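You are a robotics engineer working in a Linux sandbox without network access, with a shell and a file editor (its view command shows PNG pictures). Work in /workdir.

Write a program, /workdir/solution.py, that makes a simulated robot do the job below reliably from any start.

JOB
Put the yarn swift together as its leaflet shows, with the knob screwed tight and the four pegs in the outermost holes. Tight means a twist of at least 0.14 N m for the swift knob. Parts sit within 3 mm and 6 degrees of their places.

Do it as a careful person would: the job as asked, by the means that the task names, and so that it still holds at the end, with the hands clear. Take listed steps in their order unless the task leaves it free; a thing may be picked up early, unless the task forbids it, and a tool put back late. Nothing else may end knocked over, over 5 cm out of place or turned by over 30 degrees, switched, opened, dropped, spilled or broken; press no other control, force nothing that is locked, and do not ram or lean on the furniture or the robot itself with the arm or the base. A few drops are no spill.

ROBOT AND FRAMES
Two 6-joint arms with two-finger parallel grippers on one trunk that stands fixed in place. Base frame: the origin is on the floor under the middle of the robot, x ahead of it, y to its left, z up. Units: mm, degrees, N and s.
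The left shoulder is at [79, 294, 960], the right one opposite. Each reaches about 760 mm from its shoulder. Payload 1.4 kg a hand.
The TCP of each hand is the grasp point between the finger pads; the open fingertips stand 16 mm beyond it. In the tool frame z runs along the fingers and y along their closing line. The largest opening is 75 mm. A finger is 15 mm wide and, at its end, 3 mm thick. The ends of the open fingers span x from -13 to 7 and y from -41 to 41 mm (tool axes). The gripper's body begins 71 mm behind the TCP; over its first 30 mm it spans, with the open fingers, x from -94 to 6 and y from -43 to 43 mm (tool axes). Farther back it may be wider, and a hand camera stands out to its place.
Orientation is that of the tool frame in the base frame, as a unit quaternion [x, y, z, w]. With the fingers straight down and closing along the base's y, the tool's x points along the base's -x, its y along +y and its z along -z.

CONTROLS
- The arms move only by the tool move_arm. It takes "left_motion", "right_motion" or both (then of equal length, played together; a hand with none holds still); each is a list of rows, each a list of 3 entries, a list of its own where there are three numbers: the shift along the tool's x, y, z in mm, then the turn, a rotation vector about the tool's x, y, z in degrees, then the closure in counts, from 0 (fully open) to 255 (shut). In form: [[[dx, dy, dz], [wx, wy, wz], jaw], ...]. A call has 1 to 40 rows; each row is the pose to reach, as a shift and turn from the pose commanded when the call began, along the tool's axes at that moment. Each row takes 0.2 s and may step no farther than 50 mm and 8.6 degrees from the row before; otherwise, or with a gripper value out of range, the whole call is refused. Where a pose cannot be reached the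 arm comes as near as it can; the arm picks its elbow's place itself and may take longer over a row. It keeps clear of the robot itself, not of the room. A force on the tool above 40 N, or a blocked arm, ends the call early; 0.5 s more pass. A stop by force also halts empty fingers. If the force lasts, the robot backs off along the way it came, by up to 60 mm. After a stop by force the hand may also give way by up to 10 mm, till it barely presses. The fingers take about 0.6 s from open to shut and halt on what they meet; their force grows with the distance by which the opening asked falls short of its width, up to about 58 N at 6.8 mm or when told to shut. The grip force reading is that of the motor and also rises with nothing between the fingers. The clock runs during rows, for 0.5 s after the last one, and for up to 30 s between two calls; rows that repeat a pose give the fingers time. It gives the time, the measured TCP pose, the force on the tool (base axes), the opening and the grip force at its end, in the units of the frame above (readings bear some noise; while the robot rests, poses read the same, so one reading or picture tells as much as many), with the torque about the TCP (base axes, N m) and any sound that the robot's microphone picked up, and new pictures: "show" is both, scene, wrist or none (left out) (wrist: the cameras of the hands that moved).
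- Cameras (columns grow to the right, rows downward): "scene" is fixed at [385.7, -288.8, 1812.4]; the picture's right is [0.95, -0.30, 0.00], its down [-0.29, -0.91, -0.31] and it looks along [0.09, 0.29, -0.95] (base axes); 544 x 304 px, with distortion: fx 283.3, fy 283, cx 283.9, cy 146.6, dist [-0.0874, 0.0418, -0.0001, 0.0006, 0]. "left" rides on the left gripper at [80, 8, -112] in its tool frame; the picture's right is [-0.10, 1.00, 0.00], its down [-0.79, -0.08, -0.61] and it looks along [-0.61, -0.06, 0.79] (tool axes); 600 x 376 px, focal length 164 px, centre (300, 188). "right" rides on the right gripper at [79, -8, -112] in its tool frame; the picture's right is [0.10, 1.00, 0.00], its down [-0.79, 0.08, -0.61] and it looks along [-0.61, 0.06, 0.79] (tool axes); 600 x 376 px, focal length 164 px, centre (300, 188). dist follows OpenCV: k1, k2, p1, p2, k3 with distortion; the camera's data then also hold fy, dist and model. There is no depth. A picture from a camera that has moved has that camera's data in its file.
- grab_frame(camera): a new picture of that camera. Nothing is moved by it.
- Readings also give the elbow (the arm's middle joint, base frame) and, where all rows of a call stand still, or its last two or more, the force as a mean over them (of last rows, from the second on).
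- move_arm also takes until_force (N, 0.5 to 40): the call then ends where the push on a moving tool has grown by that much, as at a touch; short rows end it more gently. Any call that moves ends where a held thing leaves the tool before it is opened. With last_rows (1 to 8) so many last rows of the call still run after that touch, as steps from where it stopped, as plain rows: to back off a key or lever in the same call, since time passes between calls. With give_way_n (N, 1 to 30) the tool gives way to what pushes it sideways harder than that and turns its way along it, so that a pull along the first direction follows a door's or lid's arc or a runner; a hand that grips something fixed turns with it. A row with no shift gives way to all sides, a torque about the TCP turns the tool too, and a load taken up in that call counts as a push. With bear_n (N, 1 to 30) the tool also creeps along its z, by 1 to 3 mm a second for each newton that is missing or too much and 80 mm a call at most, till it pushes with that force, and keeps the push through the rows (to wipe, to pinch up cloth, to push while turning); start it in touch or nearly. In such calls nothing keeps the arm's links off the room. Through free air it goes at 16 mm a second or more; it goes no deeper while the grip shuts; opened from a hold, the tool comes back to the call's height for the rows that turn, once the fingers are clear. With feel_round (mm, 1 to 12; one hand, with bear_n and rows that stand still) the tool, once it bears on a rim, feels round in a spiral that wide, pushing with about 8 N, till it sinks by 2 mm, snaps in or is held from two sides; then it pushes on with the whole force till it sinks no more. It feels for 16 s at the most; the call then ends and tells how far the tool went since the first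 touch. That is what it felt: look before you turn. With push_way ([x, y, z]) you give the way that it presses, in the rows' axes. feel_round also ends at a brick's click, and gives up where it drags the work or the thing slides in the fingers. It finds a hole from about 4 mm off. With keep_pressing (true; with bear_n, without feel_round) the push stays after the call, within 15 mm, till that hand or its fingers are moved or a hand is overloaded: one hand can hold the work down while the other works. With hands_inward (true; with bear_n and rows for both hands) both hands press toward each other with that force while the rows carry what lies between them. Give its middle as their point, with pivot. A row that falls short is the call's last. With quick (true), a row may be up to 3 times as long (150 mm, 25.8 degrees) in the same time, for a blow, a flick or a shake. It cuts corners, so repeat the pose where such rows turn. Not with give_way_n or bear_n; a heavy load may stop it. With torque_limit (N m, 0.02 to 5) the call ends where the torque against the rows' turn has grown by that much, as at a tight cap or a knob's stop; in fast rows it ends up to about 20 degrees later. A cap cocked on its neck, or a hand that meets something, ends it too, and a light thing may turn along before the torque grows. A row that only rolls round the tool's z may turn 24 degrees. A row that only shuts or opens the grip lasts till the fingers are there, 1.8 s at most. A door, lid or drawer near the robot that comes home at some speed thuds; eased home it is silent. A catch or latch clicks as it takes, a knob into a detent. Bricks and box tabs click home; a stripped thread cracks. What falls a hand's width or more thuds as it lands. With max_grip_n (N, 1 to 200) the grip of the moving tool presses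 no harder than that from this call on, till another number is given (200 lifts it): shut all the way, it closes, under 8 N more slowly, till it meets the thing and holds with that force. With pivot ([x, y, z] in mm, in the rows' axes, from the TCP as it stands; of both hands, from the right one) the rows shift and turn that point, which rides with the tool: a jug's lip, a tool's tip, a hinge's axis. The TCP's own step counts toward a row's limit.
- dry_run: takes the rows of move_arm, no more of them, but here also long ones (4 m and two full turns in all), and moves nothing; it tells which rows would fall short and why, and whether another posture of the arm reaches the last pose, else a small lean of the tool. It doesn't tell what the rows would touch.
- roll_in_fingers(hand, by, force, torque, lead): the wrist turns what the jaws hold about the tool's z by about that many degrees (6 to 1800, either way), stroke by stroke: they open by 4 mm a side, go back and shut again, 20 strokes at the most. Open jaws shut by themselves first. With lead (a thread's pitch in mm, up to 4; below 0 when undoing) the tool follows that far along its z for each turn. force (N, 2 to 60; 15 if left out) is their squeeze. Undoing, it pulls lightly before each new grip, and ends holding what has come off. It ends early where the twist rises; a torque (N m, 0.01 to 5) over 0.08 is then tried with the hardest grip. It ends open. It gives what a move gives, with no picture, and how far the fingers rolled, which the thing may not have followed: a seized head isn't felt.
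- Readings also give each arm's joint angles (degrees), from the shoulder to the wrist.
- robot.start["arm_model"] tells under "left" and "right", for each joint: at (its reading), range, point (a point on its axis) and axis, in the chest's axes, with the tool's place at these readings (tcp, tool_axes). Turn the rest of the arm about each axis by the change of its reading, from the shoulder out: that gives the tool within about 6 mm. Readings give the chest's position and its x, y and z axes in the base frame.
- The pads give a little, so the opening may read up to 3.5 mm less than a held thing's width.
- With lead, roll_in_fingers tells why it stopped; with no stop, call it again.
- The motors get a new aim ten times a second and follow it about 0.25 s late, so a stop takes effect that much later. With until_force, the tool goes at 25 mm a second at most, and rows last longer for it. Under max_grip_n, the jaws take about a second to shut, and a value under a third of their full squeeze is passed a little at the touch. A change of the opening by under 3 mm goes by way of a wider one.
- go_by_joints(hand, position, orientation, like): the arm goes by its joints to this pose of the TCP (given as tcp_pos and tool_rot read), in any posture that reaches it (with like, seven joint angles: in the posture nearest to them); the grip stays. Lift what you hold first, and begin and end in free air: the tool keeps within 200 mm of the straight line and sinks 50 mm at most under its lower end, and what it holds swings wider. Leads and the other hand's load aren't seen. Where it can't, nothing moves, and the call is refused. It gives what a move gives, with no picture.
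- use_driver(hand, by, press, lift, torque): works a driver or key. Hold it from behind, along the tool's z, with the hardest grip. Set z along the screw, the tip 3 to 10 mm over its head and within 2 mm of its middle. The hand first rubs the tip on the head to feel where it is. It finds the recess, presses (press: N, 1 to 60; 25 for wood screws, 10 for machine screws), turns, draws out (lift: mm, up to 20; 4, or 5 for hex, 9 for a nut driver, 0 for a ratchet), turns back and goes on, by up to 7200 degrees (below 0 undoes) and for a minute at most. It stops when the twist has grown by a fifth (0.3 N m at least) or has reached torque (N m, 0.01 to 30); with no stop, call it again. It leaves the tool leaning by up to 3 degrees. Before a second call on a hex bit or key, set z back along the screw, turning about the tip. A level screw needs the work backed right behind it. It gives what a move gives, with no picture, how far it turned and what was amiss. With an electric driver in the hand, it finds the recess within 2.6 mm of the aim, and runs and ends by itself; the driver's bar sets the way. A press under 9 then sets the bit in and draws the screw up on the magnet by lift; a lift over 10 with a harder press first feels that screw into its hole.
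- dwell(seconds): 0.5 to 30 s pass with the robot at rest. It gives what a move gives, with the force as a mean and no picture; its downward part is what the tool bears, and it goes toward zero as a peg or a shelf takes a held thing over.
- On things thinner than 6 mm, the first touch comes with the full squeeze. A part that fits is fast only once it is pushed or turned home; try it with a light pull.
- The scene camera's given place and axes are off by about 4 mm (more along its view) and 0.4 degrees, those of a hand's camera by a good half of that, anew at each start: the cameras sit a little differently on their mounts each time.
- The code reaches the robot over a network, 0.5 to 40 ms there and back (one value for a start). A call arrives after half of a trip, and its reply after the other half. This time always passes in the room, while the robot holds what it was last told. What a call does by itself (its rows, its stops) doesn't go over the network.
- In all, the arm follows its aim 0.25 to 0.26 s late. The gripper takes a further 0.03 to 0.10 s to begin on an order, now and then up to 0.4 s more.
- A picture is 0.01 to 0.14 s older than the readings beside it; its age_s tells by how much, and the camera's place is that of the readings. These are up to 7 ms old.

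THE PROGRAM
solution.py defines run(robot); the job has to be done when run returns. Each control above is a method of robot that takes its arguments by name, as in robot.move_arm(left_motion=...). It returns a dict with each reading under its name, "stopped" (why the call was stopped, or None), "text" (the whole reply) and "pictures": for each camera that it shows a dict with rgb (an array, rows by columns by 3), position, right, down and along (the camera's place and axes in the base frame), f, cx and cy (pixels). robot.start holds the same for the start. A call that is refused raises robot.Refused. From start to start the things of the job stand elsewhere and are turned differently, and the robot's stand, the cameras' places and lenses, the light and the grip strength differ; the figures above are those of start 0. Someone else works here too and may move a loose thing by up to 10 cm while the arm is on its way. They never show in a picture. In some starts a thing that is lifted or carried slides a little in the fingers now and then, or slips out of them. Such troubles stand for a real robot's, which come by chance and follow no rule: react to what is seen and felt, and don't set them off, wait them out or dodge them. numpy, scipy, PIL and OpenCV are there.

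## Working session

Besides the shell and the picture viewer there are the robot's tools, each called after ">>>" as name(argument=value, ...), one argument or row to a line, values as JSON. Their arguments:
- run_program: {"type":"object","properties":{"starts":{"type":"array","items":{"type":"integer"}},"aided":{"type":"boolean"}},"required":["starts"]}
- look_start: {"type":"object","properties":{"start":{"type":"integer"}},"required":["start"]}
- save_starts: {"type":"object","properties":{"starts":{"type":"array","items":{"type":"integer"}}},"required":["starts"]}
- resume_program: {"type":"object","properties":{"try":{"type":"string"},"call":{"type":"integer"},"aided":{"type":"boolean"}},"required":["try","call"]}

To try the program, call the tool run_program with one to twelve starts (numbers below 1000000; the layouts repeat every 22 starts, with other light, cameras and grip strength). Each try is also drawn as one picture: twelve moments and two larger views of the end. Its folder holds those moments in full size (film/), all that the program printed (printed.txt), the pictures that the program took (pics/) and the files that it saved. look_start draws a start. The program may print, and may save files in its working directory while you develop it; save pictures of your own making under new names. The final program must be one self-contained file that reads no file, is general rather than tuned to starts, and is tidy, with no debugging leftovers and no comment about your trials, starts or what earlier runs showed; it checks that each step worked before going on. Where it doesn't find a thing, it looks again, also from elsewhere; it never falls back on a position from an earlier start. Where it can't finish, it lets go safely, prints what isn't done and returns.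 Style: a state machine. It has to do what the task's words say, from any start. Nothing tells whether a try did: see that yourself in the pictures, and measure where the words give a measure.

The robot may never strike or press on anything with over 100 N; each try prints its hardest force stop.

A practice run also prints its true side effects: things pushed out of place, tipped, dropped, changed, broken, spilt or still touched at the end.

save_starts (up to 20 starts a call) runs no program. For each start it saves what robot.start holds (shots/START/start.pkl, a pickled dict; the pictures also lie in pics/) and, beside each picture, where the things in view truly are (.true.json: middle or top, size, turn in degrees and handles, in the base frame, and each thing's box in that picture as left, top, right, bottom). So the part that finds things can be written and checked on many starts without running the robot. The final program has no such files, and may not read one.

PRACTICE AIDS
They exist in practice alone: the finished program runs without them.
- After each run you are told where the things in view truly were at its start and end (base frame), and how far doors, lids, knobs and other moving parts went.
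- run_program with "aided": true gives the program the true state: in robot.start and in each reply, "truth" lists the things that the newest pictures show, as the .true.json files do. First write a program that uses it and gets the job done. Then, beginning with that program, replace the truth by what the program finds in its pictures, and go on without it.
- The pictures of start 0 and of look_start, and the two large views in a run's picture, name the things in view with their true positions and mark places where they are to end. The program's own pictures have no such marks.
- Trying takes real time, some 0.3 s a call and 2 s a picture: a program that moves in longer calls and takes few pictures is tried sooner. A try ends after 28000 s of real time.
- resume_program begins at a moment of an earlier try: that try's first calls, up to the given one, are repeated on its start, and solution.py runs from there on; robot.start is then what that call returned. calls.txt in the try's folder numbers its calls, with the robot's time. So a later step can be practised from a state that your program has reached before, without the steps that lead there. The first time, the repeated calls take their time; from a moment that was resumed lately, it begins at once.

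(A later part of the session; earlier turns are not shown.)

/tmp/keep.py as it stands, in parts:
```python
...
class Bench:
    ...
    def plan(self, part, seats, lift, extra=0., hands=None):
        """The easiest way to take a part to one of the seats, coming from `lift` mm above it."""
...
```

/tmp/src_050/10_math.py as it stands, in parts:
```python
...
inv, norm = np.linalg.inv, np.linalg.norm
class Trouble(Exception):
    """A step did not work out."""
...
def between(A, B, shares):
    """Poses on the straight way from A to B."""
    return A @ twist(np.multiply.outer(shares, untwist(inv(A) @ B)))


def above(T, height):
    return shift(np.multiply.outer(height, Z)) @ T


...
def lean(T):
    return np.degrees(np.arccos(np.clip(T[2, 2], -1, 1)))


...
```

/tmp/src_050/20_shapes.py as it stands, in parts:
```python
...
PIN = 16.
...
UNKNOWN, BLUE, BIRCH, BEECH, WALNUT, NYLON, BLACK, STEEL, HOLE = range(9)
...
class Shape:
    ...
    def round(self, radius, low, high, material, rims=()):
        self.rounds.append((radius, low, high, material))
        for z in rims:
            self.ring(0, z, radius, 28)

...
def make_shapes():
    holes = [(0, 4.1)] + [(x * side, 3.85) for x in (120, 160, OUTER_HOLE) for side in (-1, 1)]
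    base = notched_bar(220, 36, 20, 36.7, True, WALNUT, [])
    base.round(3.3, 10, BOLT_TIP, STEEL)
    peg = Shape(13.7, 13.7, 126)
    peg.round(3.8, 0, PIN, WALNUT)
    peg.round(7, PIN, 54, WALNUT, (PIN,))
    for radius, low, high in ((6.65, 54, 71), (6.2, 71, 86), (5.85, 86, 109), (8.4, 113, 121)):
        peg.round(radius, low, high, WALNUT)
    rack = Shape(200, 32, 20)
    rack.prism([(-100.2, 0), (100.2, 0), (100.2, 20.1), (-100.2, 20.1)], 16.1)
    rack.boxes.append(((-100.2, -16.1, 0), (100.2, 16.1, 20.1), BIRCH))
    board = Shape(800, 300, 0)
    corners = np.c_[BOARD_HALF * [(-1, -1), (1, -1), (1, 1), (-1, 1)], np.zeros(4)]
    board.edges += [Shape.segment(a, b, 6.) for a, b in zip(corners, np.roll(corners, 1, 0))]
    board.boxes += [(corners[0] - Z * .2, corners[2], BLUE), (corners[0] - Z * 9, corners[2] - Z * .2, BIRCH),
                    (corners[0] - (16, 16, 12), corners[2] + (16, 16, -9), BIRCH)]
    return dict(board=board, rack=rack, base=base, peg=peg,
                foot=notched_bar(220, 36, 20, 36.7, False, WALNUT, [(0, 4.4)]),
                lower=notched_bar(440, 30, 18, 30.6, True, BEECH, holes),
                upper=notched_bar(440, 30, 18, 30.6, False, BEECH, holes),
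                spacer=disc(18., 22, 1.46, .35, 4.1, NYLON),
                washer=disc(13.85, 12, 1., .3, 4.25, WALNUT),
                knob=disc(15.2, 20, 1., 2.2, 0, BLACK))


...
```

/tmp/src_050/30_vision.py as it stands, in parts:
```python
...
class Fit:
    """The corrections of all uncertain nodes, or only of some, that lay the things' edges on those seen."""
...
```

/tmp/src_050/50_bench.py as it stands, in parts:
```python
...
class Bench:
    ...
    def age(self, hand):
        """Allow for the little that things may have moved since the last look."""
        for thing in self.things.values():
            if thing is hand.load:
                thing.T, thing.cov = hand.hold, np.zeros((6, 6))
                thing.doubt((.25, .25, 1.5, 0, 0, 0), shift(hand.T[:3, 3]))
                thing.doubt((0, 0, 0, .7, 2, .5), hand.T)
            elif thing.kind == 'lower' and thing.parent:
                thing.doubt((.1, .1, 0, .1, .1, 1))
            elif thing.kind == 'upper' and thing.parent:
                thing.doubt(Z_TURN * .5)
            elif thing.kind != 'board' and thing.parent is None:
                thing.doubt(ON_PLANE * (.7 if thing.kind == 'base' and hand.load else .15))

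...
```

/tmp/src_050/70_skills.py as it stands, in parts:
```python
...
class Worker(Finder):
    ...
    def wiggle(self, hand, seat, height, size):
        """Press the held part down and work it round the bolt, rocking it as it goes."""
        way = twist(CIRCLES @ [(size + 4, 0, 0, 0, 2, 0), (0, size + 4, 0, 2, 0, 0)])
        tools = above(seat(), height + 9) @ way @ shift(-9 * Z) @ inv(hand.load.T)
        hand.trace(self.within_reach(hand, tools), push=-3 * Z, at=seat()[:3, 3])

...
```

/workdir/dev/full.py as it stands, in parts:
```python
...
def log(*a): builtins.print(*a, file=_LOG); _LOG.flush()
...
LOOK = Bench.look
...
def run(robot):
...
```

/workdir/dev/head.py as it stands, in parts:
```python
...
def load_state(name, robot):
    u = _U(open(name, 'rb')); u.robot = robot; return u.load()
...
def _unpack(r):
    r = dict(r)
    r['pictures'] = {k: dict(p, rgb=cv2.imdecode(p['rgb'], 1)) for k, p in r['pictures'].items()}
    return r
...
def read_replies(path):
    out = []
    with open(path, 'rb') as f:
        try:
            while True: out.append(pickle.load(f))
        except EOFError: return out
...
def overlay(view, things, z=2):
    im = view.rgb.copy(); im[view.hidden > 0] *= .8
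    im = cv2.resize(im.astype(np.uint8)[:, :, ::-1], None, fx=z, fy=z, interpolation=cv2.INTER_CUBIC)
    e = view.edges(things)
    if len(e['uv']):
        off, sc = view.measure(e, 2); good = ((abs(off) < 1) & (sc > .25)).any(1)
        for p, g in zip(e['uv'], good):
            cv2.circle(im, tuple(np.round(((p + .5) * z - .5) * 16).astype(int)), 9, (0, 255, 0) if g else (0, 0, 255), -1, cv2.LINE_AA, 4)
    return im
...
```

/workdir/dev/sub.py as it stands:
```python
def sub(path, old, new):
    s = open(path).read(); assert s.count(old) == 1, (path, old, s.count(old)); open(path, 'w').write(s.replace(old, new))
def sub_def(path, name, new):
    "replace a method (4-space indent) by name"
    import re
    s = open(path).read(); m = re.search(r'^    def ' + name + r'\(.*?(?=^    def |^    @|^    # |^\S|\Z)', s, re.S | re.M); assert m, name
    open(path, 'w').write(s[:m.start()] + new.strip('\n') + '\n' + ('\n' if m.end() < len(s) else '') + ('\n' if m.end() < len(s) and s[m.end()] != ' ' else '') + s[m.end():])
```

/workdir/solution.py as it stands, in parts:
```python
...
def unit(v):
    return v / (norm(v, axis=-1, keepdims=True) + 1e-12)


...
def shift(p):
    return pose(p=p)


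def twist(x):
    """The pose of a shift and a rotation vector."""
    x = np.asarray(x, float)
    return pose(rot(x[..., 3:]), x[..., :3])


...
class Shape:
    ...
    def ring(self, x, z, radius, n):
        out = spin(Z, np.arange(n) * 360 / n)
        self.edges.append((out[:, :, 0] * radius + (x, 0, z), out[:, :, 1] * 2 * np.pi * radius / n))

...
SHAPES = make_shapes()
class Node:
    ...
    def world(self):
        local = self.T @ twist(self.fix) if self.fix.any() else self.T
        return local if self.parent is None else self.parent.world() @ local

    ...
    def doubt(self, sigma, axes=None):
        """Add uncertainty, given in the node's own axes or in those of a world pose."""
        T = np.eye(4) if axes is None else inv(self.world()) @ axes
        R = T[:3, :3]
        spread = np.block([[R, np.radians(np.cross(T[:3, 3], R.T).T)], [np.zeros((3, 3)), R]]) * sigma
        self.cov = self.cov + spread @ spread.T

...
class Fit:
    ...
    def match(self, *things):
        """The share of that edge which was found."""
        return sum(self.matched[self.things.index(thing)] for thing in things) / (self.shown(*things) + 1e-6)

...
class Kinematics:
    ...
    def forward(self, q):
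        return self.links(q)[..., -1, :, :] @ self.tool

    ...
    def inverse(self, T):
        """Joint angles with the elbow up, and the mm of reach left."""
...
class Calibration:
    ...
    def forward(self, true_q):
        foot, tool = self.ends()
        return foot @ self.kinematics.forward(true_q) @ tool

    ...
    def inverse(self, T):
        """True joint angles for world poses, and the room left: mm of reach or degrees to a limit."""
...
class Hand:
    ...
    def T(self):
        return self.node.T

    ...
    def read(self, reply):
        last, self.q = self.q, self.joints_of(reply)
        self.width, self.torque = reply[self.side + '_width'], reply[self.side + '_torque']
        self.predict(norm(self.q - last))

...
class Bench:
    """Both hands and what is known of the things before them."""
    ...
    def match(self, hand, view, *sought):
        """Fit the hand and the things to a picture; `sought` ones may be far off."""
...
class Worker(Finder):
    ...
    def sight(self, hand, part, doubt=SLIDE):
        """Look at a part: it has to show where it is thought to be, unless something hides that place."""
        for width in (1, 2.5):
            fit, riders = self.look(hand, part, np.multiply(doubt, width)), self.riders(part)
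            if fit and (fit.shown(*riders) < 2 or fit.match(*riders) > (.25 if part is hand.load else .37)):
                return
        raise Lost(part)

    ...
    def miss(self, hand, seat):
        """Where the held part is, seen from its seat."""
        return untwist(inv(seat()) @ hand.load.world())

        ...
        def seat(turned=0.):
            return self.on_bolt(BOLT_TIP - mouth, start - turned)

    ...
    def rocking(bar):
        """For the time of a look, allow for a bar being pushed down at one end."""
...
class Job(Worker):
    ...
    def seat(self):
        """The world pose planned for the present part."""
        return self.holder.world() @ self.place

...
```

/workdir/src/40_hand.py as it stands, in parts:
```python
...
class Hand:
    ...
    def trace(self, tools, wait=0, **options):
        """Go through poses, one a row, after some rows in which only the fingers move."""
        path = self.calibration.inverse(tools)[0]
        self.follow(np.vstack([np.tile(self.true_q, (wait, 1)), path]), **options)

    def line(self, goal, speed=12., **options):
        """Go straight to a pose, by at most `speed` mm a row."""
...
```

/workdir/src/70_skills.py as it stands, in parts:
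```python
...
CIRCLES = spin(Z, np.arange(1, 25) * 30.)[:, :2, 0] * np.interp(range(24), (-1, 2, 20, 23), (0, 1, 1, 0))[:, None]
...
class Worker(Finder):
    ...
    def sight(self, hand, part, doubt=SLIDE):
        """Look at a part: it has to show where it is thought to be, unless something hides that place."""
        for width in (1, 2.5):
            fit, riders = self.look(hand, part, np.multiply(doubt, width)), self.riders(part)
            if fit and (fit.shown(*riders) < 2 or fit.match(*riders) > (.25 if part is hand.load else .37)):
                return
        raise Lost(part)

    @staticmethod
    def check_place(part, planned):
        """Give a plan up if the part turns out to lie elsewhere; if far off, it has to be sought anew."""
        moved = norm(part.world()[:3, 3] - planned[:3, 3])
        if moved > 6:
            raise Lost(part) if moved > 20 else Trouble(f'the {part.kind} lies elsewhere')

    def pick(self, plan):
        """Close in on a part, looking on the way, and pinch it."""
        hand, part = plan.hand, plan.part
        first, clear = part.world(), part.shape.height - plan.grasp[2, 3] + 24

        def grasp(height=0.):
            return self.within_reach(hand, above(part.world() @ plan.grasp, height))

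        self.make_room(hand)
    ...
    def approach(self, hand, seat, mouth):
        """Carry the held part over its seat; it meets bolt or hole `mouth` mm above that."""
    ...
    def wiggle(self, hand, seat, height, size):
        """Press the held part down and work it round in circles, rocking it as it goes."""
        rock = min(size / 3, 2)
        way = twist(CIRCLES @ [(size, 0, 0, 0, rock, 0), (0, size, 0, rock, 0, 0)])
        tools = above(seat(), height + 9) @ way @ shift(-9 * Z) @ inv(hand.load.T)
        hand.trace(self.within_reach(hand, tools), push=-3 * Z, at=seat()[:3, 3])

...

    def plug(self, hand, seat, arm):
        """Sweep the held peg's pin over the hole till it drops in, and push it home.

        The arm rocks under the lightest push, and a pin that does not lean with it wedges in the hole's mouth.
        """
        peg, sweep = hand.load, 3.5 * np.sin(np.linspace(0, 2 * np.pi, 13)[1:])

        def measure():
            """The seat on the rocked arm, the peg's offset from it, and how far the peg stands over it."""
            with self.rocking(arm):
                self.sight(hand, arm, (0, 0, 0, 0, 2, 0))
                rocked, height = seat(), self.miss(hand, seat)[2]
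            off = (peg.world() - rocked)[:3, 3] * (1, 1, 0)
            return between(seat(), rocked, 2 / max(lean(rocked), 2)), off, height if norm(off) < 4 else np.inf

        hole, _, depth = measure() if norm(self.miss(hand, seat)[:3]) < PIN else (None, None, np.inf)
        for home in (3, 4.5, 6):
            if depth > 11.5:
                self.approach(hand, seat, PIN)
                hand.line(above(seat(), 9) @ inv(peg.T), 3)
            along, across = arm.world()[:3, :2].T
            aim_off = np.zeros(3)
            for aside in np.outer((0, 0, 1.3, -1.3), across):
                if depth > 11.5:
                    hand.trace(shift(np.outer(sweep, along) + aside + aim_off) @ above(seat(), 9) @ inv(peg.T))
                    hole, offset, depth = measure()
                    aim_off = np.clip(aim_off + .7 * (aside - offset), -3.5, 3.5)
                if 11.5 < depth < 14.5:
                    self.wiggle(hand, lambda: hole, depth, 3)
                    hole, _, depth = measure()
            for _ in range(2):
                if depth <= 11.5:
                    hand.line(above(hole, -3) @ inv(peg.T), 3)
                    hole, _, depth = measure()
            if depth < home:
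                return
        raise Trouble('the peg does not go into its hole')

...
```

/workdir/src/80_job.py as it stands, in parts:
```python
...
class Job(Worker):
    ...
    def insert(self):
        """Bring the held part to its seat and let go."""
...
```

View /workdir/v/s.png

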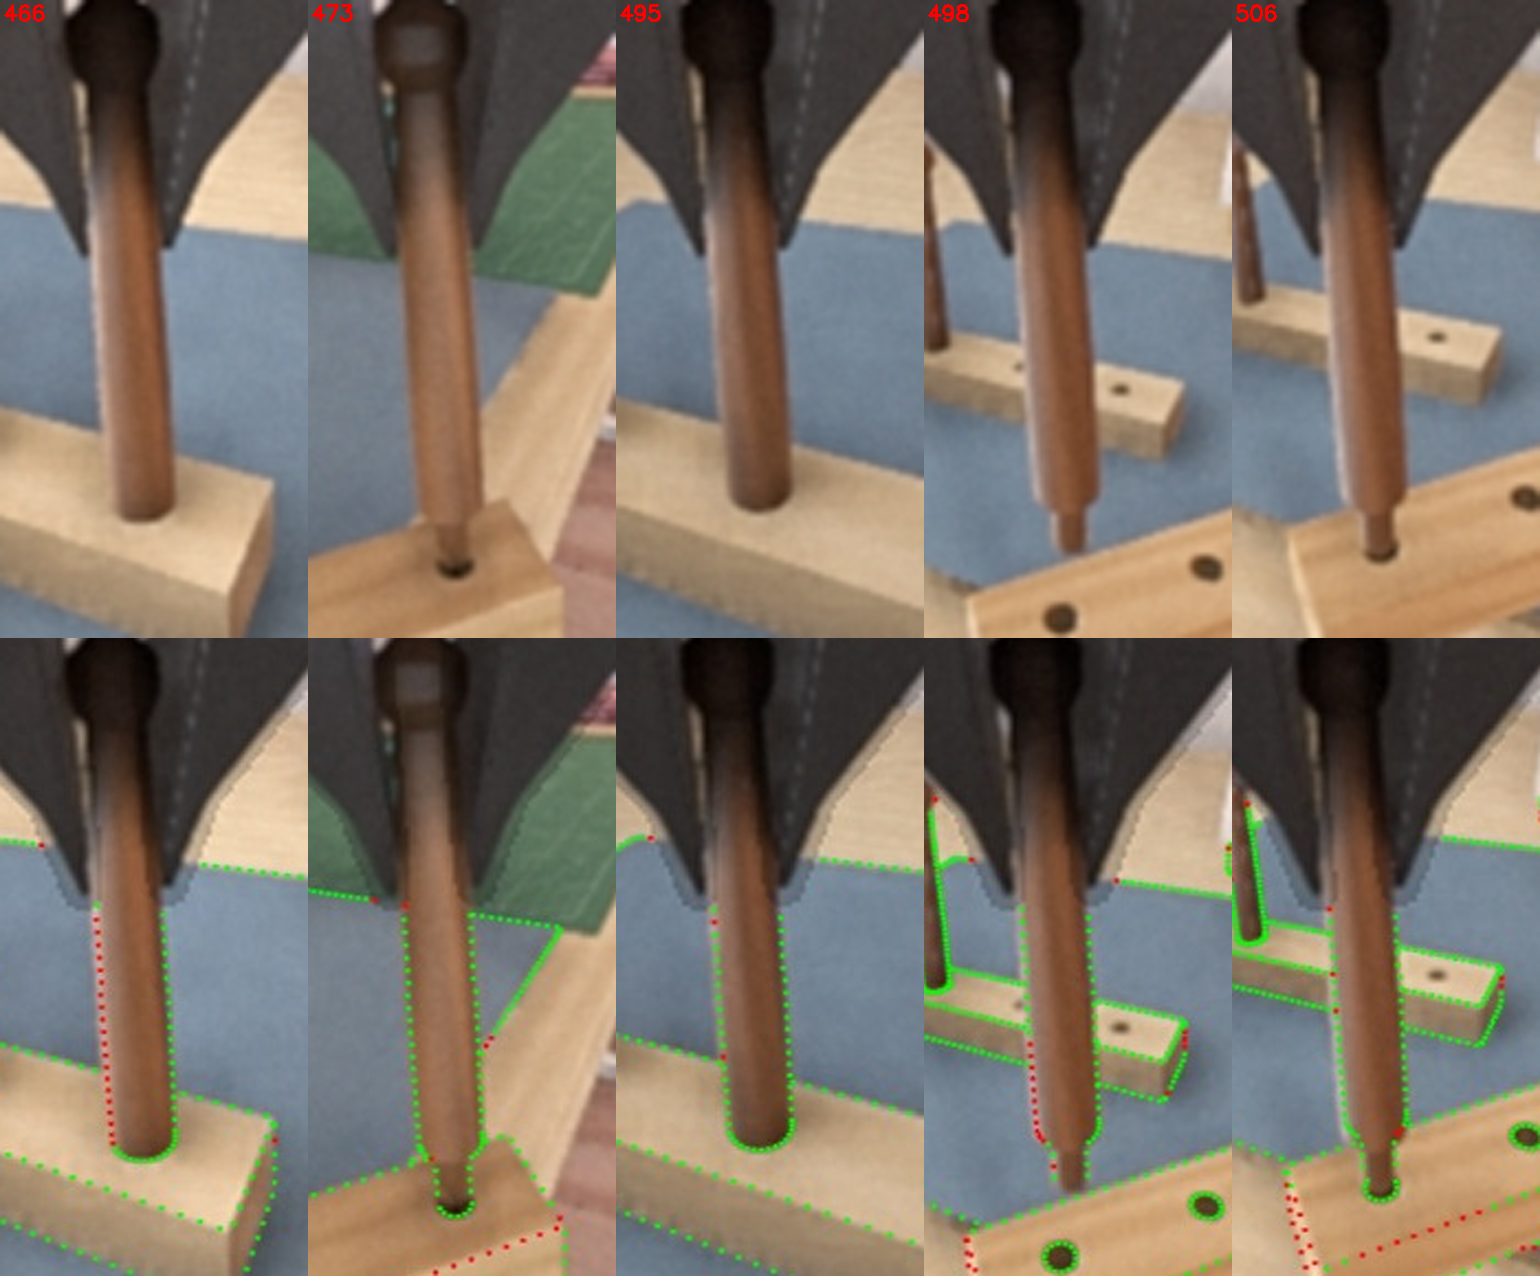

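```bash
cd /workdir; cat dev/rp.py
```

```text
"usage: rp.py RUN [extra.py]  : replays solution.py on the recorded replies"
import sys, glob, os
d=sorted(glob.glob(f'/workdir/runs/{sys.argv[1]}*'),key=len)[0]
os.makedirs('/tmp/rp/x_start'+d.split('start')[-1],exist_ok=True); os.chdir('/tmp/rp/x_start'+d.split('start')[-1])
_src=d+'/solution.py' if os.environ.get('OLD') else '/workdir/solution.py'
exec(compile(open(_src).read(),_src,'exec'))
_n=int(os.environ.get('FROM',0)); _R=Replay(d+'/replies.pkl',_n); _R.spent={}
if _n: RESUME={start_number(): os.path.basename(d)+f'/state_{_n}.pkl'}
def _init(self,robot,n=0): pass
Rec.__new__=lambda cls,*a: _R if cls is Rec else object.__new__(cls)
Replay.__init__=_init
for f in sys.argv[2:]: exec(open('/workdir/'+f).read())
run(_R)
```

```bash
cd /workdir; dev/mk dev/head.py dev/full.py; cat > dev/xpeg.py <<'E'
"usage: xpeg.py variant run..."
import sys, glob, os, re
os.makedirs('/tmp/rp/p%d' % os.getpid(), exist_ok=True); os.chdir('/tmp/rp/p%d' % os.getpid())
exec(compile(open('/workdir/solution.py').read(), 'solution.py', 'exec'))
Bench.look = LOOK
exec(sys.argv[1])
class R:
    def grab_frame(s, camera): return s.r
for d in [d for a in sys.argv[2:] for d in sorted(glob.glob('/workdir/runs/' + a))]:
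    L = open(d + '/log.txt').read().split('\n'); rec = None; seen = set()
    for i, l in enumerate(L):
        m = re.match(r'== (\d+) t\S+ insert (peg\d)', l)
        if not m or m[2] in seen: continue
        seen.add(m[2])
        rec = rec or {x[0]: x for x in read_replies(d + '/replies.pkl')}
        kinds = {}
        for k in L[i + 1:]:
            if k.startswith('=='): break
            w = k.split()
            if len(w) > 2 and w[2] in ('hover', 'measure'): kinds[int(w[0])] = w[2]
        r = R(); b = load_state(f'{d}/state_{m[1]}.pkl', r); h = b.plan.hand; peg = h.load; hold = h.hold.copy(); o = f'{d[-2:]} {m[2]} '
        last_hover = ''; cnt = 0
        for n in range(int(m[1]) + 1, max(kinds) + 1):
            _, name, kw, rep = rec[n]
            if name == 'move_arm':
                row = kw[h.side + '_motion'][-1]
                h.command = h.kinematics.inverse(h.kinematics.forward(h.command) @ twist(row[0] + row[1]))[0]; h.read(rep)
            elif n in kinds:
                r.r = _unpack(rep)
                if kinds[n] == 'hover':
                    b.sight(h, peg); dv = h.T[:3, :3] @ (peg.T - hold)[:3, 3]; fw = unit(-h.T[:3, 0] * (1, 1, 0))
                    last_hover = f'dev(f{dv @ fw:4.1f} s{dv @ np.cross(Z, fw):4.1f} z{dv[2]:4.1f}) '
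                else:
                    with b.rocking(b.holder):
                        b.sight(h, b.holder, (0, 0, 0, 0, 2, 0)); ms = b.miss(h, b.seat); off = (peg.world() - b.seat())[:3, 3]
                        o += last_hover * (cnt == 0) + f'| {ms[2]:4.1f} f{off @ fw:4.1f} s{off @ np.cross(Z, fw):4.1f} '; cnt += 1
                    if cnt > 3: break
        print(o, flush=True)
E
cat > /tmp/vars.py <<'E'
def tip():
    SHAPES['peg'].ring(0, 0.3, 3.6, 28)
def tight(s=(.25,.25,.6), r=(.4,.7,.5)):
    old = Bench.age
    def age(self, hand):
        old(self, hand); t = hand.load
        if t and t.kind == 'peg':
            t.cov = np.zeros((6, 6)); t.doubt((*s, 0, 0, 0), shift(hand.T[:3, 3])); t.doubt((0, 0, 0, *r), hand.T)
    Bench.age = age
E
export OMP_NUM_THREADS=1 OPENBLAS_NUM_THREADS=1; RUNS="050_start82 050_start80 050_start75 050_start73 049_start65 049_start71 049_start81"; time (python dev/xpeg.py "pass" $RUNS > /tmp/a.txt 2>&1 & python dev/xpeg.py "exec(open('/tmp/vars.py').read()); tip()" $RUNS > /tmp/b.txt 2>&1; wait); cat /tmp/a.txt; echo; cat /tmp/b.txt
```

```text
82 peg1 dev(f-1.0 s 0.4 z 0.1) | 13.7 f 3.8 s-0.8 |  8.8 f 0.3 s 1.2 | -2.3 f 1.6 s 0.8 
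82 peg2 dev(f 4.7 s-0.3 z-1.0) | 13.2 f-0.6 s 0.8 | 13.2 f-1.1 s 1.6 | 12.8 f 2.1 s-1.6 | 13.0 f 0.2 s 0.6 
80 peg1 dev(f-0.0 s 0.1 z 0.2) |  7.4 f-1.2 s 0.3 |  0.3 f-0.2 s 0.0 
80 peg2 dev(f-0.1 s 0.0 z 0.2) |  6.4 f 0.3 s-0.5 | -0.7 f 0.6 s-0.1 
80 peg3 dev(f-0.4 s 0.4 z 0.1) | 11.9 f 1.1 s 0.3 |  7.7 f 0.8 s 0.2 | -0.9 f 0.7 s-0.2 
80 peg4 dev(f-0.3 s 0.2 z 0.3) | 15.6 f 3.4 s 2.1 |  9.4 f-0.7 s-0.9 | -0.2 f-0.0 s-0.9 
75 peg1 dev(f-0.3 s-0.4 z 0.1) | 10.1 f 1.1 s 0.5 | -1.8 f 0.1 s 0.0 
75 peg2 dev(f-0.2 s 0.1 z 0.3) |  5.9 f 0.1 s-0.1 | -0.6 f 0.4 s-0.3 
75 peg3 dev(f-0.0 s 0.1 z 0.4) | 15.6 f 0.9 s 2.0 | 15.6 f 0.9 s 2.0 | 10.3 f-0.0 s 0.3 |  0.1 f 0.2 s 0.4 
75 peg4 dev(f-0.3 s-0.2 z 0.4) |  3.4 f-1.4 s 0.4 | -0.1 f 0.5 s 0.2 
73 peg1 dev(f 0.2 s 0.1 z 0.1) |  8.5 f 1.3 s-0.3 | -1.7 f 0.9 s-0.4 
73 peg2 dev(f 0.3 s 0.1 z 0.0) | 11.0 f 0.7 s 0.6 |  0.7 f-0.5 s 0.5 
73 peg3 dev(f-0.8 s-0.2 z 0.2) | 10.6 f-0.8 s 0.2 | -0.1 f 0.7 s-0.1 
73 peg4 dev(f-1.3 s-0.1 z 0.2) |  4.0 f-0.8 s 0.3 |  0.2 f 0.2 s 0.4 
65 peg1 dev(f-0.2 s 0.6 z 0.1) |  8.0 f 1.2 s-0.2 | -1.8 f 1.1 s-0.7 
65 peg2 dev(f 0.3 s-0.1 z 0.0) |  9.9 f 0.5 s-0.5 |  0.8 f-0.6 s-0.1 
65 peg3 dev(f 0.1 s-0.4 z 0.3) | 16.3 f 1.4 s 2.1 | 15.6 f 2.6 s 2.2 | 15.5 f 1.4 s 0.8 |  7.3 f-0.5 s 0.0 
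65 peg4 dev(f-1.1 s-0.2 z 0.3) |  4.3 f-1.8 s 0.2 |  1.1 f-0.9 s 0.2 
71 peg1 dev(f-0.3 s 0.1 z 0.1) |  9.1 f 0.5 s-0.5 | -0.5 f 0.1 s 0.2 
71 peg2 dev(f-0.3 s 0.3 z 0.2) |  8.5 f 0.1 s 0.4 | -0.5 f 0.1 s 0.4 
71 peg3 dev(f-0.4 s 0.1 z 0.2) | 15.7 f 2.2 s-0.7 | 10.3 f-0.1 s 0.2 | -0.2 f 0.1 s 0.2 
71 peg4 dev(f-1.0 s 0.1 z 0.3) |  4.3 f-0.4 s 0.5 |  0.2 f-0.4 s 0.2 
81 peg1 dev(f-0.6 s 0.2 z-0.0) |  7.0 f-0.5 s 0.0 | -0.5 f 0.6 s-0.2 
81 peg2 dev(f-0.2 s 0.0 z 0.2) |  6.0 f-0.4 s-0.2 | -0.6 f 0.4 s-0.2 
81 peg3 dev(f-0.5 s 0.3 z 0.2) | 15.4 f 2.0 s 2.7 |  9.7 f 0.3 s 0.2 | -0.3 f 0.8 s-0.3 
81 peg4 dev(f-0.8 s 0.3 z 0.3) |  7.4 f-0.3 s-0.2 |  0.1 f-0.3 s 0.1 

82 peg1 dev(f-0.9 s 0.4 z 0.1) | 13.6 f 3.9 s-0.8 |  8.8 f 0.3 s 1.2 | -2.3 f 1.6 s 0.8 
82 peg2 dev(f 1.9 s 0.1 z-1.1) | 13.0 f-3.0 s 1.2 | 13.1 f-3.2 s 1.9 | 12.5 f-0.6 s-1.2 | 12.8 f-2.4 s 1.0 
80 peg1 dev(f-0.3 s 0.1 z 0.1) |  7.4 f-1.2 s 0.3 |  0.3 f-0.2 s 0.0 
80 peg2 dev(f 0.1 s-0.0 z 0.1) |  6.4 f 0.3 s-0.4 | -0.7 f 0.6 s-0.1 
80 peg3 dev(f 0.3 s 0.3 z 0.1) | 11.9 f 1.1 s 0.3 |  7.7 f 0.8 s 0.3 | -0.9 f 0.7 s-0.2 
80 peg4 dev(f-0.4 s 0.2 z 0.3) | 15.6 f 3.5 s 2.0 |  9.4 f-0.7 s-0.9 | -0.2 f-0.0 s-0.9 
75 peg1 dev(f-0.2 s-0.4 z 0.1) | 10.1 f 1.1 s 0.5 | -1.8 f 0.1 s 0.0 
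75 peg2 dev(f-0.0 s 0.1 z 0.3) |  5.9 f 0.1 s-0.1 | -0.6 f 0.4 s-0.3 
75 peg3 dev(f-0.1 s 0.1 z 0.4) | 15.5 f 0.8 s 2.0 | 15.6 f 0.8 s 2.0 | 10.3 f-0.0 s 0.3 |  0.1 f 0.2 s 0.4 
75 peg4 dev(f 0.8 s-0.1 z 0.5) |  3.4 f-1.4 s 0.4 | -0.1 f 0.5 s 0.1 
73 peg1 dev(f 1.0 s 0.1 z 0.2) |  8.5 f 1.3 s-0.3 | -1.7 f 0.9 s-0.4 
73 peg2 dev(f 0.5 s 0.0 z-0.0) | 11.0 f 0.7 s 0.6 |  0.7 f-0.6 s 0.5 
73 peg3 dev(f 0.1 s-0.3 z 0.2) | 10.6 f-0.8 s 0.2 | -0.1 f 0.7 s-0.1 
73 peg4 dev(f-0.2 s-0.1 z 0.4) |  4.0 f-0.8 s 0.3 |  0.2 f 0.2 s 0.4 
65 peg1 dev(f 0.0 s 0.6 z 0.1) |  8.0 f 1.2 s-0.2 | -1.8 f 1.1 s-0.7 
65 peg2 dev(f 0.6 s-0.1 z 0.0) | 10.0 f 0.5 s-0.5 |  0.9 f-0.6 s-0.1 
65 peg3 dev(f 0.2 s-0.4 z 0.3) | 16.3 f 1.6 s 2.1 | 15.6 f 2.8 s 2.2 | 15.5 f 1.3 s 0.8 |  7.2 f-0.4 s 0.1 
65 peg4 dev(f 0.1 s-0.2 z 0.6) |  4.3 f-1.7 s 0.3 |  1.1 f-0.9 s 0.2 
71 peg1 dev(f-0.3 s 0.1 z 0.1) |  9.1 f 0.5 s-0.5 | -0.6 f 0.2 s 0.2 
71 peg2 dev(f-0.3 s 0.3 z 0.2) |  8.5 f 0.2 s 0.4 | -0.5 f 0.1 s 0.4 
71 peg3 dev(f-0.3 s 0.1 z 0.2) | 15.7 f 2.3 s-0.7 | 10.3 f-0.0 s 0.2 | -0.2 f 0.1 s 0.2 
71 peg4 dev(f 0.1 s 0.0 z 0.5) |  4.3 f-0.4 s 0.5 |  0.2 f-0.4 s 0.2 
81 peg1 dev(f-0.1 s 0.1 z 0.0) |  7.0 f-0.5 s 0.0 | -0.5 f 0.6 s-0.2 
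81 peg2 dev(f-0.2 s 0.0 z 0.2) |  6.0 f-0.4 s-0.2 | -0.6 f 0.4 s-0.2 
81 peg3 dev(f-0.3 s 0.3 z 0.2) | 15.4 f 2.1 s 2.7 |  9.7 f 0.3 s 0.2 | -0.3 f 0.8 s-0.2 
81 peg4 dev(f-0.6 s 0.3 z 0.3) |  7.4 f-0.3 s-0.2 |  0.1 f-0.3 s 0.1 
real	0m29.023s
user	0m51.100s
sys	0m0.945s
```

```bash
cd /workdir; cat > /tmp/e2.py <<'E'
import sys; sys.path.insert(0, 'dev')
from sub import sub, sub_def
S='src/70_skills.py'
sub_def(S, 'plug', '''    def plug(self, hand, seat, arm):
        """Sweep the held peg's pin over the hole till it drops in, and push it home against the rocking arm."""
        peg, sweep = hand.load, 3.5 * np.sin(np.linspace(0, 2 * np.pi, 13)[1:])

        def measure():
            """The seat on the rocked arm, the peg's offset from it, and how far the peg stands over it."""
            with self.rocking(arm):
                self.sight(hand, arm, (0, 0, 0, 0, 2, 0))
                rocked, height = seat(), self.miss(hand, seat)[2]
            off = (peg.world() - rocked)[:3, 3] * (1, 1, 0)
            return between(seat(), rocked, 2 / max(lean(rocked), 2)), off, height if norm(off) < 4 else np.inf

        hole, _, depth = measure() if norm(self.miss(hand, seat)[:3]) < PIN else (None, None, np.inf)
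        for home in (3, 4.5, 6):
            if depth > 11.5:
                self.approach(hand, seat, PIN)
                hand.line(above(seat(), 9) @ inv(peg.T), 3)
            along, across = arm.world()[:3, :2].T
            aim_off = np.zeros(3)
            for aside in np.outer((0, 0, 1.3, -1.3), across):
                if depth > 11.5:
                    hand.trace(shift(np.outer(sweep, along) + aside + aim_off) @ above(seat(), 9) @ inv(peg.T))
                    hole, offset, depth = measure()
                    aim_off = np.clip(aim_off + .7 * (aside - offset), -3.5, 3.5)
            if 11.5 < depth < PIN + 8:
                self.correct_hold(hand, PIN - depth)
            for _ in range(2):
                if depth <= 11.5:
                    hand.line(above(hole, -3) @ inv(peg.T), 3)
                    hole, _, depth = measure()
            if depth < home:
                return
        raise Trouble('the peg does not go into its hole')
''')
sub(S, '''    def plug(self, hand, seat, arm):
''', '''    @staticmethod
    def correct_hold(hand, rise):
        """A touch has shown the held part to be higher than it looked: move it along the line of sight."""
        sight = hand.mount.T[:3, 3] - hand.load.T[:3, 3]
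        hand.hold = shift(sight * rise / (hand.T[2, :3] @ sight)) @ hand.load.T

    def plug(self, hand, seat, arm):
''')
sub(S, '''        """Press the held part down and work it round in circles, rocking it as it goes."""
        rock = min(size / 3, 2)
        way = twist(CIRCLES @ [(size, 0, 0, 0, rock, 0), (0, size, 0, rock, 0, 0)])
''', '''        """Press the held part down and work it round the bolt, rocking it as it goes."""
        way = twist(CIRCLES @ [(size, 0, 0, 0, 2, 0), (0, size, 0, 2, 0, 0)])
''')
sub('src/20_shapes.py', "    peg.round(3.8, 0, PIN, WALNUT)\n", "    peg.round(3.8, 0, PIN, WALNUT)\n    peg.ring(0, .3, 3.6, 28)\n")
sub('src/50_bench.py', '''                thing.T, thing.cov = hand.hold, np.zeros((6, 6))
                thing.doubt((.25, .25, 1.5, 0, 0, 0), shift(hand.T[:3, 3]))
                thing.doubt((0, 0, 0, .7, 2, .5), hand.T)
''', '''                thing.T, thing.cov, give = hand.hold, np.zeros((6, 6)), .3 if thing.kind == 'peg' else 1
                thing.doubt((.25, .25, 1.5 * give, 0, 0, 0), shift(hand.T[:3, 3]))
                thing.doubt((0, 0, 0, .7, 2 * give, .5), hand.T)
''')
E
python /tmp/e2.py; dev/mk dev/head.py dev/full.py;  export OMP_NUM_THREADS=1 OPENBLAS_NUM_THREADS=1; time (python dev/xpeg.py "pass" 050_start82 050_start80 050_start75 050_start73  050_start79 050_start8[34] 049_start[78]1 > /tmp/a.txt 2>&1 & python dev/xpeg.py "pass" 049_start6? 049_start70 > /tmp/b.txt 2>&1; wait); cat /tmp/a.txt /tmp/b.txt
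```

```text
82 peg1 dev(f-0.2 s 0.4 z-0.0) | 13.8 f 4.9 s-0.9 |  9.0 f 1.8 s 1.1 | -2.2 f 2.7 s 0.8 
82 peg2 dev(f 2.6 s-0.1 z-0.7) | 13.6 f-2.7 s 1.1 | 13.6 f-2.9 s 1.8 | 13.2 f-0.1 s-1.3 | 13.5 f-2.0 s 0.8 
80 peg1 dev(f-0.0 s 0.1 z 0.0) |  7.4 f-0.1 s 0.1 | -0.1 f 0.1 s 0.0 
80 peg2 dev(f 0.1 s 0.0 z 0.0) |  6.2 f 0.7 s-0.5 | -1.0 f 0.8 s-0.2 
80 peg3 dev(f 0.0 s 0.4 z 0.0) | 11.8 f 1.6 s 0.2 |  7.6 f 1.3 s 0.2 | -0.8 f 1.8 s-0.3 
80 peg4 dev(f-0.0 s 0.2 z 0.0) | 15.4 f 3.8 s 2.0 |  9.2 f-0.2 s-0.9 | -0.6 f 0.6 s-0.9 
75 peg1 dev(f-0.0 s-0.4 z 0.0) |  9.9 f 1.4 s 0.5 | -1.8 f 1.2 s-0.1 
75 peg2 dev(f 0.1 s 0.1 z 0.1) |  5.7 f 0.5 s-0.1 | -0.9 f 0.7 s-0.4 
75 peg3 dev(f 0.1 s 0.1 z 0.1) | 15.1 f 0.8 s 2.0 | 15.2 f 0.8 s 2.0 |  9.9 f 0.0 s 0.3 | -0.3 f 0.6 s 0.4 
75 peg4 dev(f 0.1 s-0.1 z 0.1) |  3.2 f-0.6 s 0.5 | -0.4 f 1.4 s 0.2 
73 peg1 dev(f 0.2 s 0.1 z 0.1) |  8.3 f 1.5 s-0.3 | -1.7 f 1.7 s-0.4 
73 peg2 dev(f 0.2 s 0.1 z 0.0) | 11.1 f 0.5 s 0.6 |  0.7 f-0.6 s 0.5 
73 peg3 dev(f-0.1 s-0.3 z 0.0) | 10.4 f 0.0 s 0.2 | -0.5 f 1.3 s-0.1 
73 peg4 dev(f-0.1 s-0.1 z-0.0) |  3.6 f 0.6 s 0.3 | -0.3 f 1.6 s 0.4 
79 peg1 dev(f 0.1 s 0.5 z 0.0) |  7.9 f 1.1 s-0.2 | -1.1 f 1.1 s-0.3 
79 peg2 dev(f-0.0 s-0.0 z-0.0) |  8.5 f-0.5 s 0.6 |  0.7 f-0.5 s 0.6 
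79 peg3 dev(f-0.2 s-0.1 z-0.0) |  7.3 f 0.4 s-0.1 |  3.2 f 0.8 s-0.3 
79 peg4 dev(f-0.1 s 0.1 z 0.0) |  9.7 f 0.9 s 0.1 |  0.3 f 0.8 s-0.0 
83 peg1 dev(f-0.0 s-0.4 z-0.0) |  8.9 f 0.9 s 0.2 | -0.1 f 0.5 s-0.0 
83 peg2 dev(f-0.0 s 0.3 z-0.0) | 10.4 f 1.7 s-0.1 | -1.3 f 1.3 s-0.2 
83 peg3 dev(f 0.1 s 0.3 z 0.1) |  8.0 f 0.3 s 0.2 | -0.2 f 1.2 s 0.7 
83 peg4 dev(f 0.1 s-0.4 z 0.1) |  4.1 f-0.1 s 0.2 | -0.5 f 1.4 s 0.2 
84 peg1 dev(f-0.1 s 0.4 z-0.0) |  9.8 f 0.9 s-0.2 | -0.2 f 0.9 s 0.4 
84 peg2 dev(f 0.0 s 0.5 z-0.0) |  8.5 f 0.6 s 0.7 | -0.4 f 0.6 s-0.0 
84 peg3 dev(f-0.0 s-0.1 z-0.0) | 11.5 f 1.3 s 0.1 |  6.0 f 0.7 s 0.1 | -0.5 f 0.9 s 0.1 
84 peg4 dev(f 0.0 s 0.0 z 0.0) |  9.3 f 0.4 s 0.0 | -0.0 f 0.8 s-0.0 
71 peg1 dev(f-0.1 s 0.1 z-0.0) |  8.9 f 0.7 s-0.5 | -0.7 f 0.3 s 0.2 
71 peg2 dev(f-0.0 s 0.2 z 0.0) |  8.3 f 0.4 s 0.4 | -0.8 f 0.4 s 0.4 
71 peg3 dev(f-0.0 s 0.1 z 0.0) | 15.5 f 2.7 s-0.7 | 10.0 f 0.5 s 0.2 | -0.5 f 0.6 s 0.2 
71 peg4 dev(f-0.0 s 0.0 z 0.1) |  4.1 f 0.5 s 0.5 | -0.2 f 0.8 s 0.1 
81 peg1 dev(f-0.1 s 0.1 z-0.0) |  7.0 f 0.2 s-0.1 | -0.7 f 0.8 s-0.2 
81 peg2 dev(f 0.0 s 0.0 z 0.0) |  5.9 f 0.1 s-0.3 | -0.9 f 0.7 s-0.2 
81 peg3 dev(f-0.0 s 0.3 z 0.0) | 15.2 f 2.6 s 2.6 |  9.4 f 1.1 s 0.1 | -0.6 f 1.6 s-0.3 
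81 peg4 dev(f-0.0 s 0.3 z 0.0) |  7.1 f 0.7 s-0.3 | -0.2 f 0.9 s 0.0 
61 peg1 dev(f-0.2 s-0.1 z-0.0) |  9.4 f 1.1 s 0.5 | -1.8 f 1.4 s-0.3 
61 peg2 dev(f-0.1 s 0.2 z-0.0) |  5.7 f 0.2 s-0.2 | -0.8 f 0.7 s-0.3 
61 peg3 dev(f 0.0 s 0.0 z 0.1) | 10.8 f 0.9 s 0.4 | -0.6 f 1.5 s-0.0 
61 peg4 dev(f 0.2 s-0.4 z 0.1) |  5.6 f-0.4 s 0.7 | -0.3 f 1.6 s 0.4 
62 peg1 dev(f-0.1 s 0.2 z-0.0) |  8.7 f 0.6 s-0.5 | -0.2 f 0.5 s-0.2 
62 peg2 dev(f-0.0 s 0.2 z-0.0) |  7.6 f-0.1 s-0.1 |  0.3 f-0.0 s 0.3 
62 peg3 dev(f-0.1 s-0.0 z-0.0) | 10.8 f 0.8 s 0.3 | -0.2 f 0.4 s 0.4 
62 peg4 dev(f 0.1 s-0.1 z 0.0) | 12.8 f 1.1 s 0.0 | 10.5 f 0.9 s 0.1 |  0.7 f-0.3 s 0.0 
63 peg1 dev(f-0.1 s-0.1 z-0.0) |  6.6 f-0.1 s 0.1 | -0.4 f 0.4 s-0.1 
63 peg2 dev(f-0.1 s 0.0 z 0.0) |  6.8 f 1.2 s-0.2 | -1.0 f 1.0 s-0.3 
63 peg3 dev(f 0.3 s 0.1 z 0.2) |  9.9 f-0.2 s 0.9 | -0.5 f 0.6 s 0.5 
63 peg4 dev(f 0.2 s-0.5 z 0.2) |  3.1 f 0.1 s 0.5 |  0.9 f 0.9 s 0.3 
64 peg1 dev(f 0.1 s 0.2 z 0.0) |  7.1 f 0.7 s-0.2 | -1.4 f 1.5 s-0.4 
64 peg2 dev(f-0.0 s 0.4 z 0.0) | 10.1 f 1.2 s 0.8 | -1.3 f 0.7 s 0.0 
64 peg3 dev(f 0.4 s 0.0 z 0.1) |  5.6 f-1.3 s 0.7 | -0.4 f 0.8 s 0.0 
64 peg4 dev(f-0.0 s-0.1 z 0.0) | -0.2 f 1.2 s 0.3 | -0.7 f 1.6 s 0.3 
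65 peg1 dev(f 0.0 s 0.6 z 0.0) |  7.9 f 1.5 s-0.2 | -1.8 f 1.6 s-0.7 
65 peg2 dev(f 0.2 s-0.1 z 0.0) | 10.0 f 0.1 s-0.5 |  0.8 f-0.6 s-0.1 
65 peg3 dev(f 0.2 s-0.4 z 0.1) | 16.1 f 1.6 s 2.1 | 15.4 f 2.8 s 2.2 | 15.2 f 1.6 s 0.8 |  7.0 f-0.1 s 0.0 
65 peg4 dev(f-0.1 s-0.2 z 0.0) |  3.9 f-0.7 s 0.1 |  0.8 f 0.2 s 0.2 
66 peg1 dev(f 0.1 s-0.1 z 0.0) |  8.4 f 1.6 s-0.6 | -1.8 f 1.9 s-0.9 
66 peg2 dev(f 0.1 s-0.1 z 0.0) |  9.1 f-0.4 s-0.5 |  0.3 f 0.0 s 0.6 
66 peg3 dev(f-0.2 s 0.5 z-0.1) |  7.3 f 1.4 s 0.5 | -0.9 f 1.5 s-0.1 
66 peg4 dev(f-0.1 s 0.1 z 0.0) |  6.9 f 1.6 s 0.0 | -0.3 f 1.2 s 0.4 
67 peg1 dev(f-0.1 s-0.2 z-0.0) |  8.4 f 1.1 s-0.1 | -1.3 f 0.8 s-0.4 
67 peg2 dev(f 0.1 s-0.0 z-0.0) |  6.9 f-0.2 s 0.2 | -0.0 f 0.4 s 0.2 
67 peg3 dev(f-0.1 s 0.4 z 0.0) |  9.1 f 0.9 s 0.3 | -0.6 f 0.9 s-0.1 
67 peg4 dev(f 0.1 s 0.1 z 0.1) |  7.1 f 0.5 s 0.2 |  0.1 f 1.1 s-0.0 
68 peg1 dev(f 0.0 s 0.1 z 0.0) |  7.4 f-0.9 s-0.4 |  1.0 f-0.7 s-0.7 
68 peg2 dev(f-0.0 s 0.1 z 0.0) |  8.1 f 0.8 s-0.1 | -0.8 f 0.6 s-0.1 
68 peg3 dev(f 0.3 s 0.3 z 0.1) | 11.6 f 0.7 s-0.4 | -0.6 f 0.5 s-0.1 
68 peg4 dev(f-0.0 s 0.3 z 0.0) | 10.2 f 0.4 s-0.2 |  0.3 f 0.6 s-0.3 
69 peg1 dev(f-0.3 s-0.2 z-0.1) |  9.5 f 0.8 s 0.1 | -1.3 f 1.2 s 0.4 
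69 peg2 dev(f-0.1 s 0.3 z-0.0) |  8.2 f 0.6 s-0.2 |  0.4 f 1.0 s 0.1 
69 peg3 dev(f-0.1 s 0.3 z 0.0) |  6.3 f 1.2 s 0.8 | -1.1 f 1.0 s-0.0 
69 peg4 dev(f 0.1 s 0.1 z 0.1) |  9.5 f 0.8 s-0.2 | -1.6 f 1.3 s-0.7 
70 peg1 dev(f-0.0 s-0.0 z 0.0) |  7.3 f 1.7 s 0.9 | -1.4 f 1.4 s 0.4 
70 peg2 dev(f 0.1 s 0.1 z 0.0) |  6.8 f 1.1 s-0.9 | -1.4 f 1.2 s-0.5 
70 peg3 dev(f 0.0 s 0.1 z 0.1) | 10.6 f 0.5 s 0.4 | -0.4 f 0.8 s-0.1 
70 peg4 dev(f 0.0 s-0.4 z 0.1) |  5.3 f-1.4 s 0.9 |  0.2 f-0.2 s 0.2 
real	0m36.717s
user	1m6.830s
sys	0m1.353s
```

```bash
cd /workdir; rm -rf /tmp/rp/p*; cat >> /tmp/vars.py <<'E'
def shots():
    k0 = Fit.keep
    def keep(self):
        k0(self)
        if isinstance(self.views[0], FingerView): return
        im = overlay(self.views[-1], self.things, 10)[::-1, ::-1]
        IMS.append(im[2350:2950, 2850:3250].copy()); ims = IMS[-8:]; ims = ims + [ims[0] * 0] * (8 - len(ims))
        cv2.imwrite('/workdir/v/s.png', np.vstack([np.hstack(ims[:4]), np.hstack(ims[4:])]))
    Fit.keep = keep
IMS = []
E
sed -i 's/cv2.circle(im, tuple(np.round(((p + .5) \* z - .5) \* 16).astype(int)), 9,/cv2.circle(im, tuple(np.round(((p + .5) * z - .5) * 16).astype(int)), int(4.5 * z),/' dev/head.py; dev/mk dev/head.py dev/full.py; python dev/xpeg.py "exec(open('/tmp/vars.py').read()); shots()" 050_start82
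```

```text
82 peg1 dev(f-0.2 s 0.4 z-0.0) | 13.8 f 4.9 s-0.9 |  9.0 f 1.8 s 1.1 | -2.2 f 2.7 s 0.8 
82 peg2 dev(f 2.6 s-0.1 z-0.7) | 13.6 f-2.7 s 1.1 | 13.6 f-2.9 s 1.8 | 13.2 f-0.1 s-1.3 | 13.5 f-2.0 s 0.8 
```

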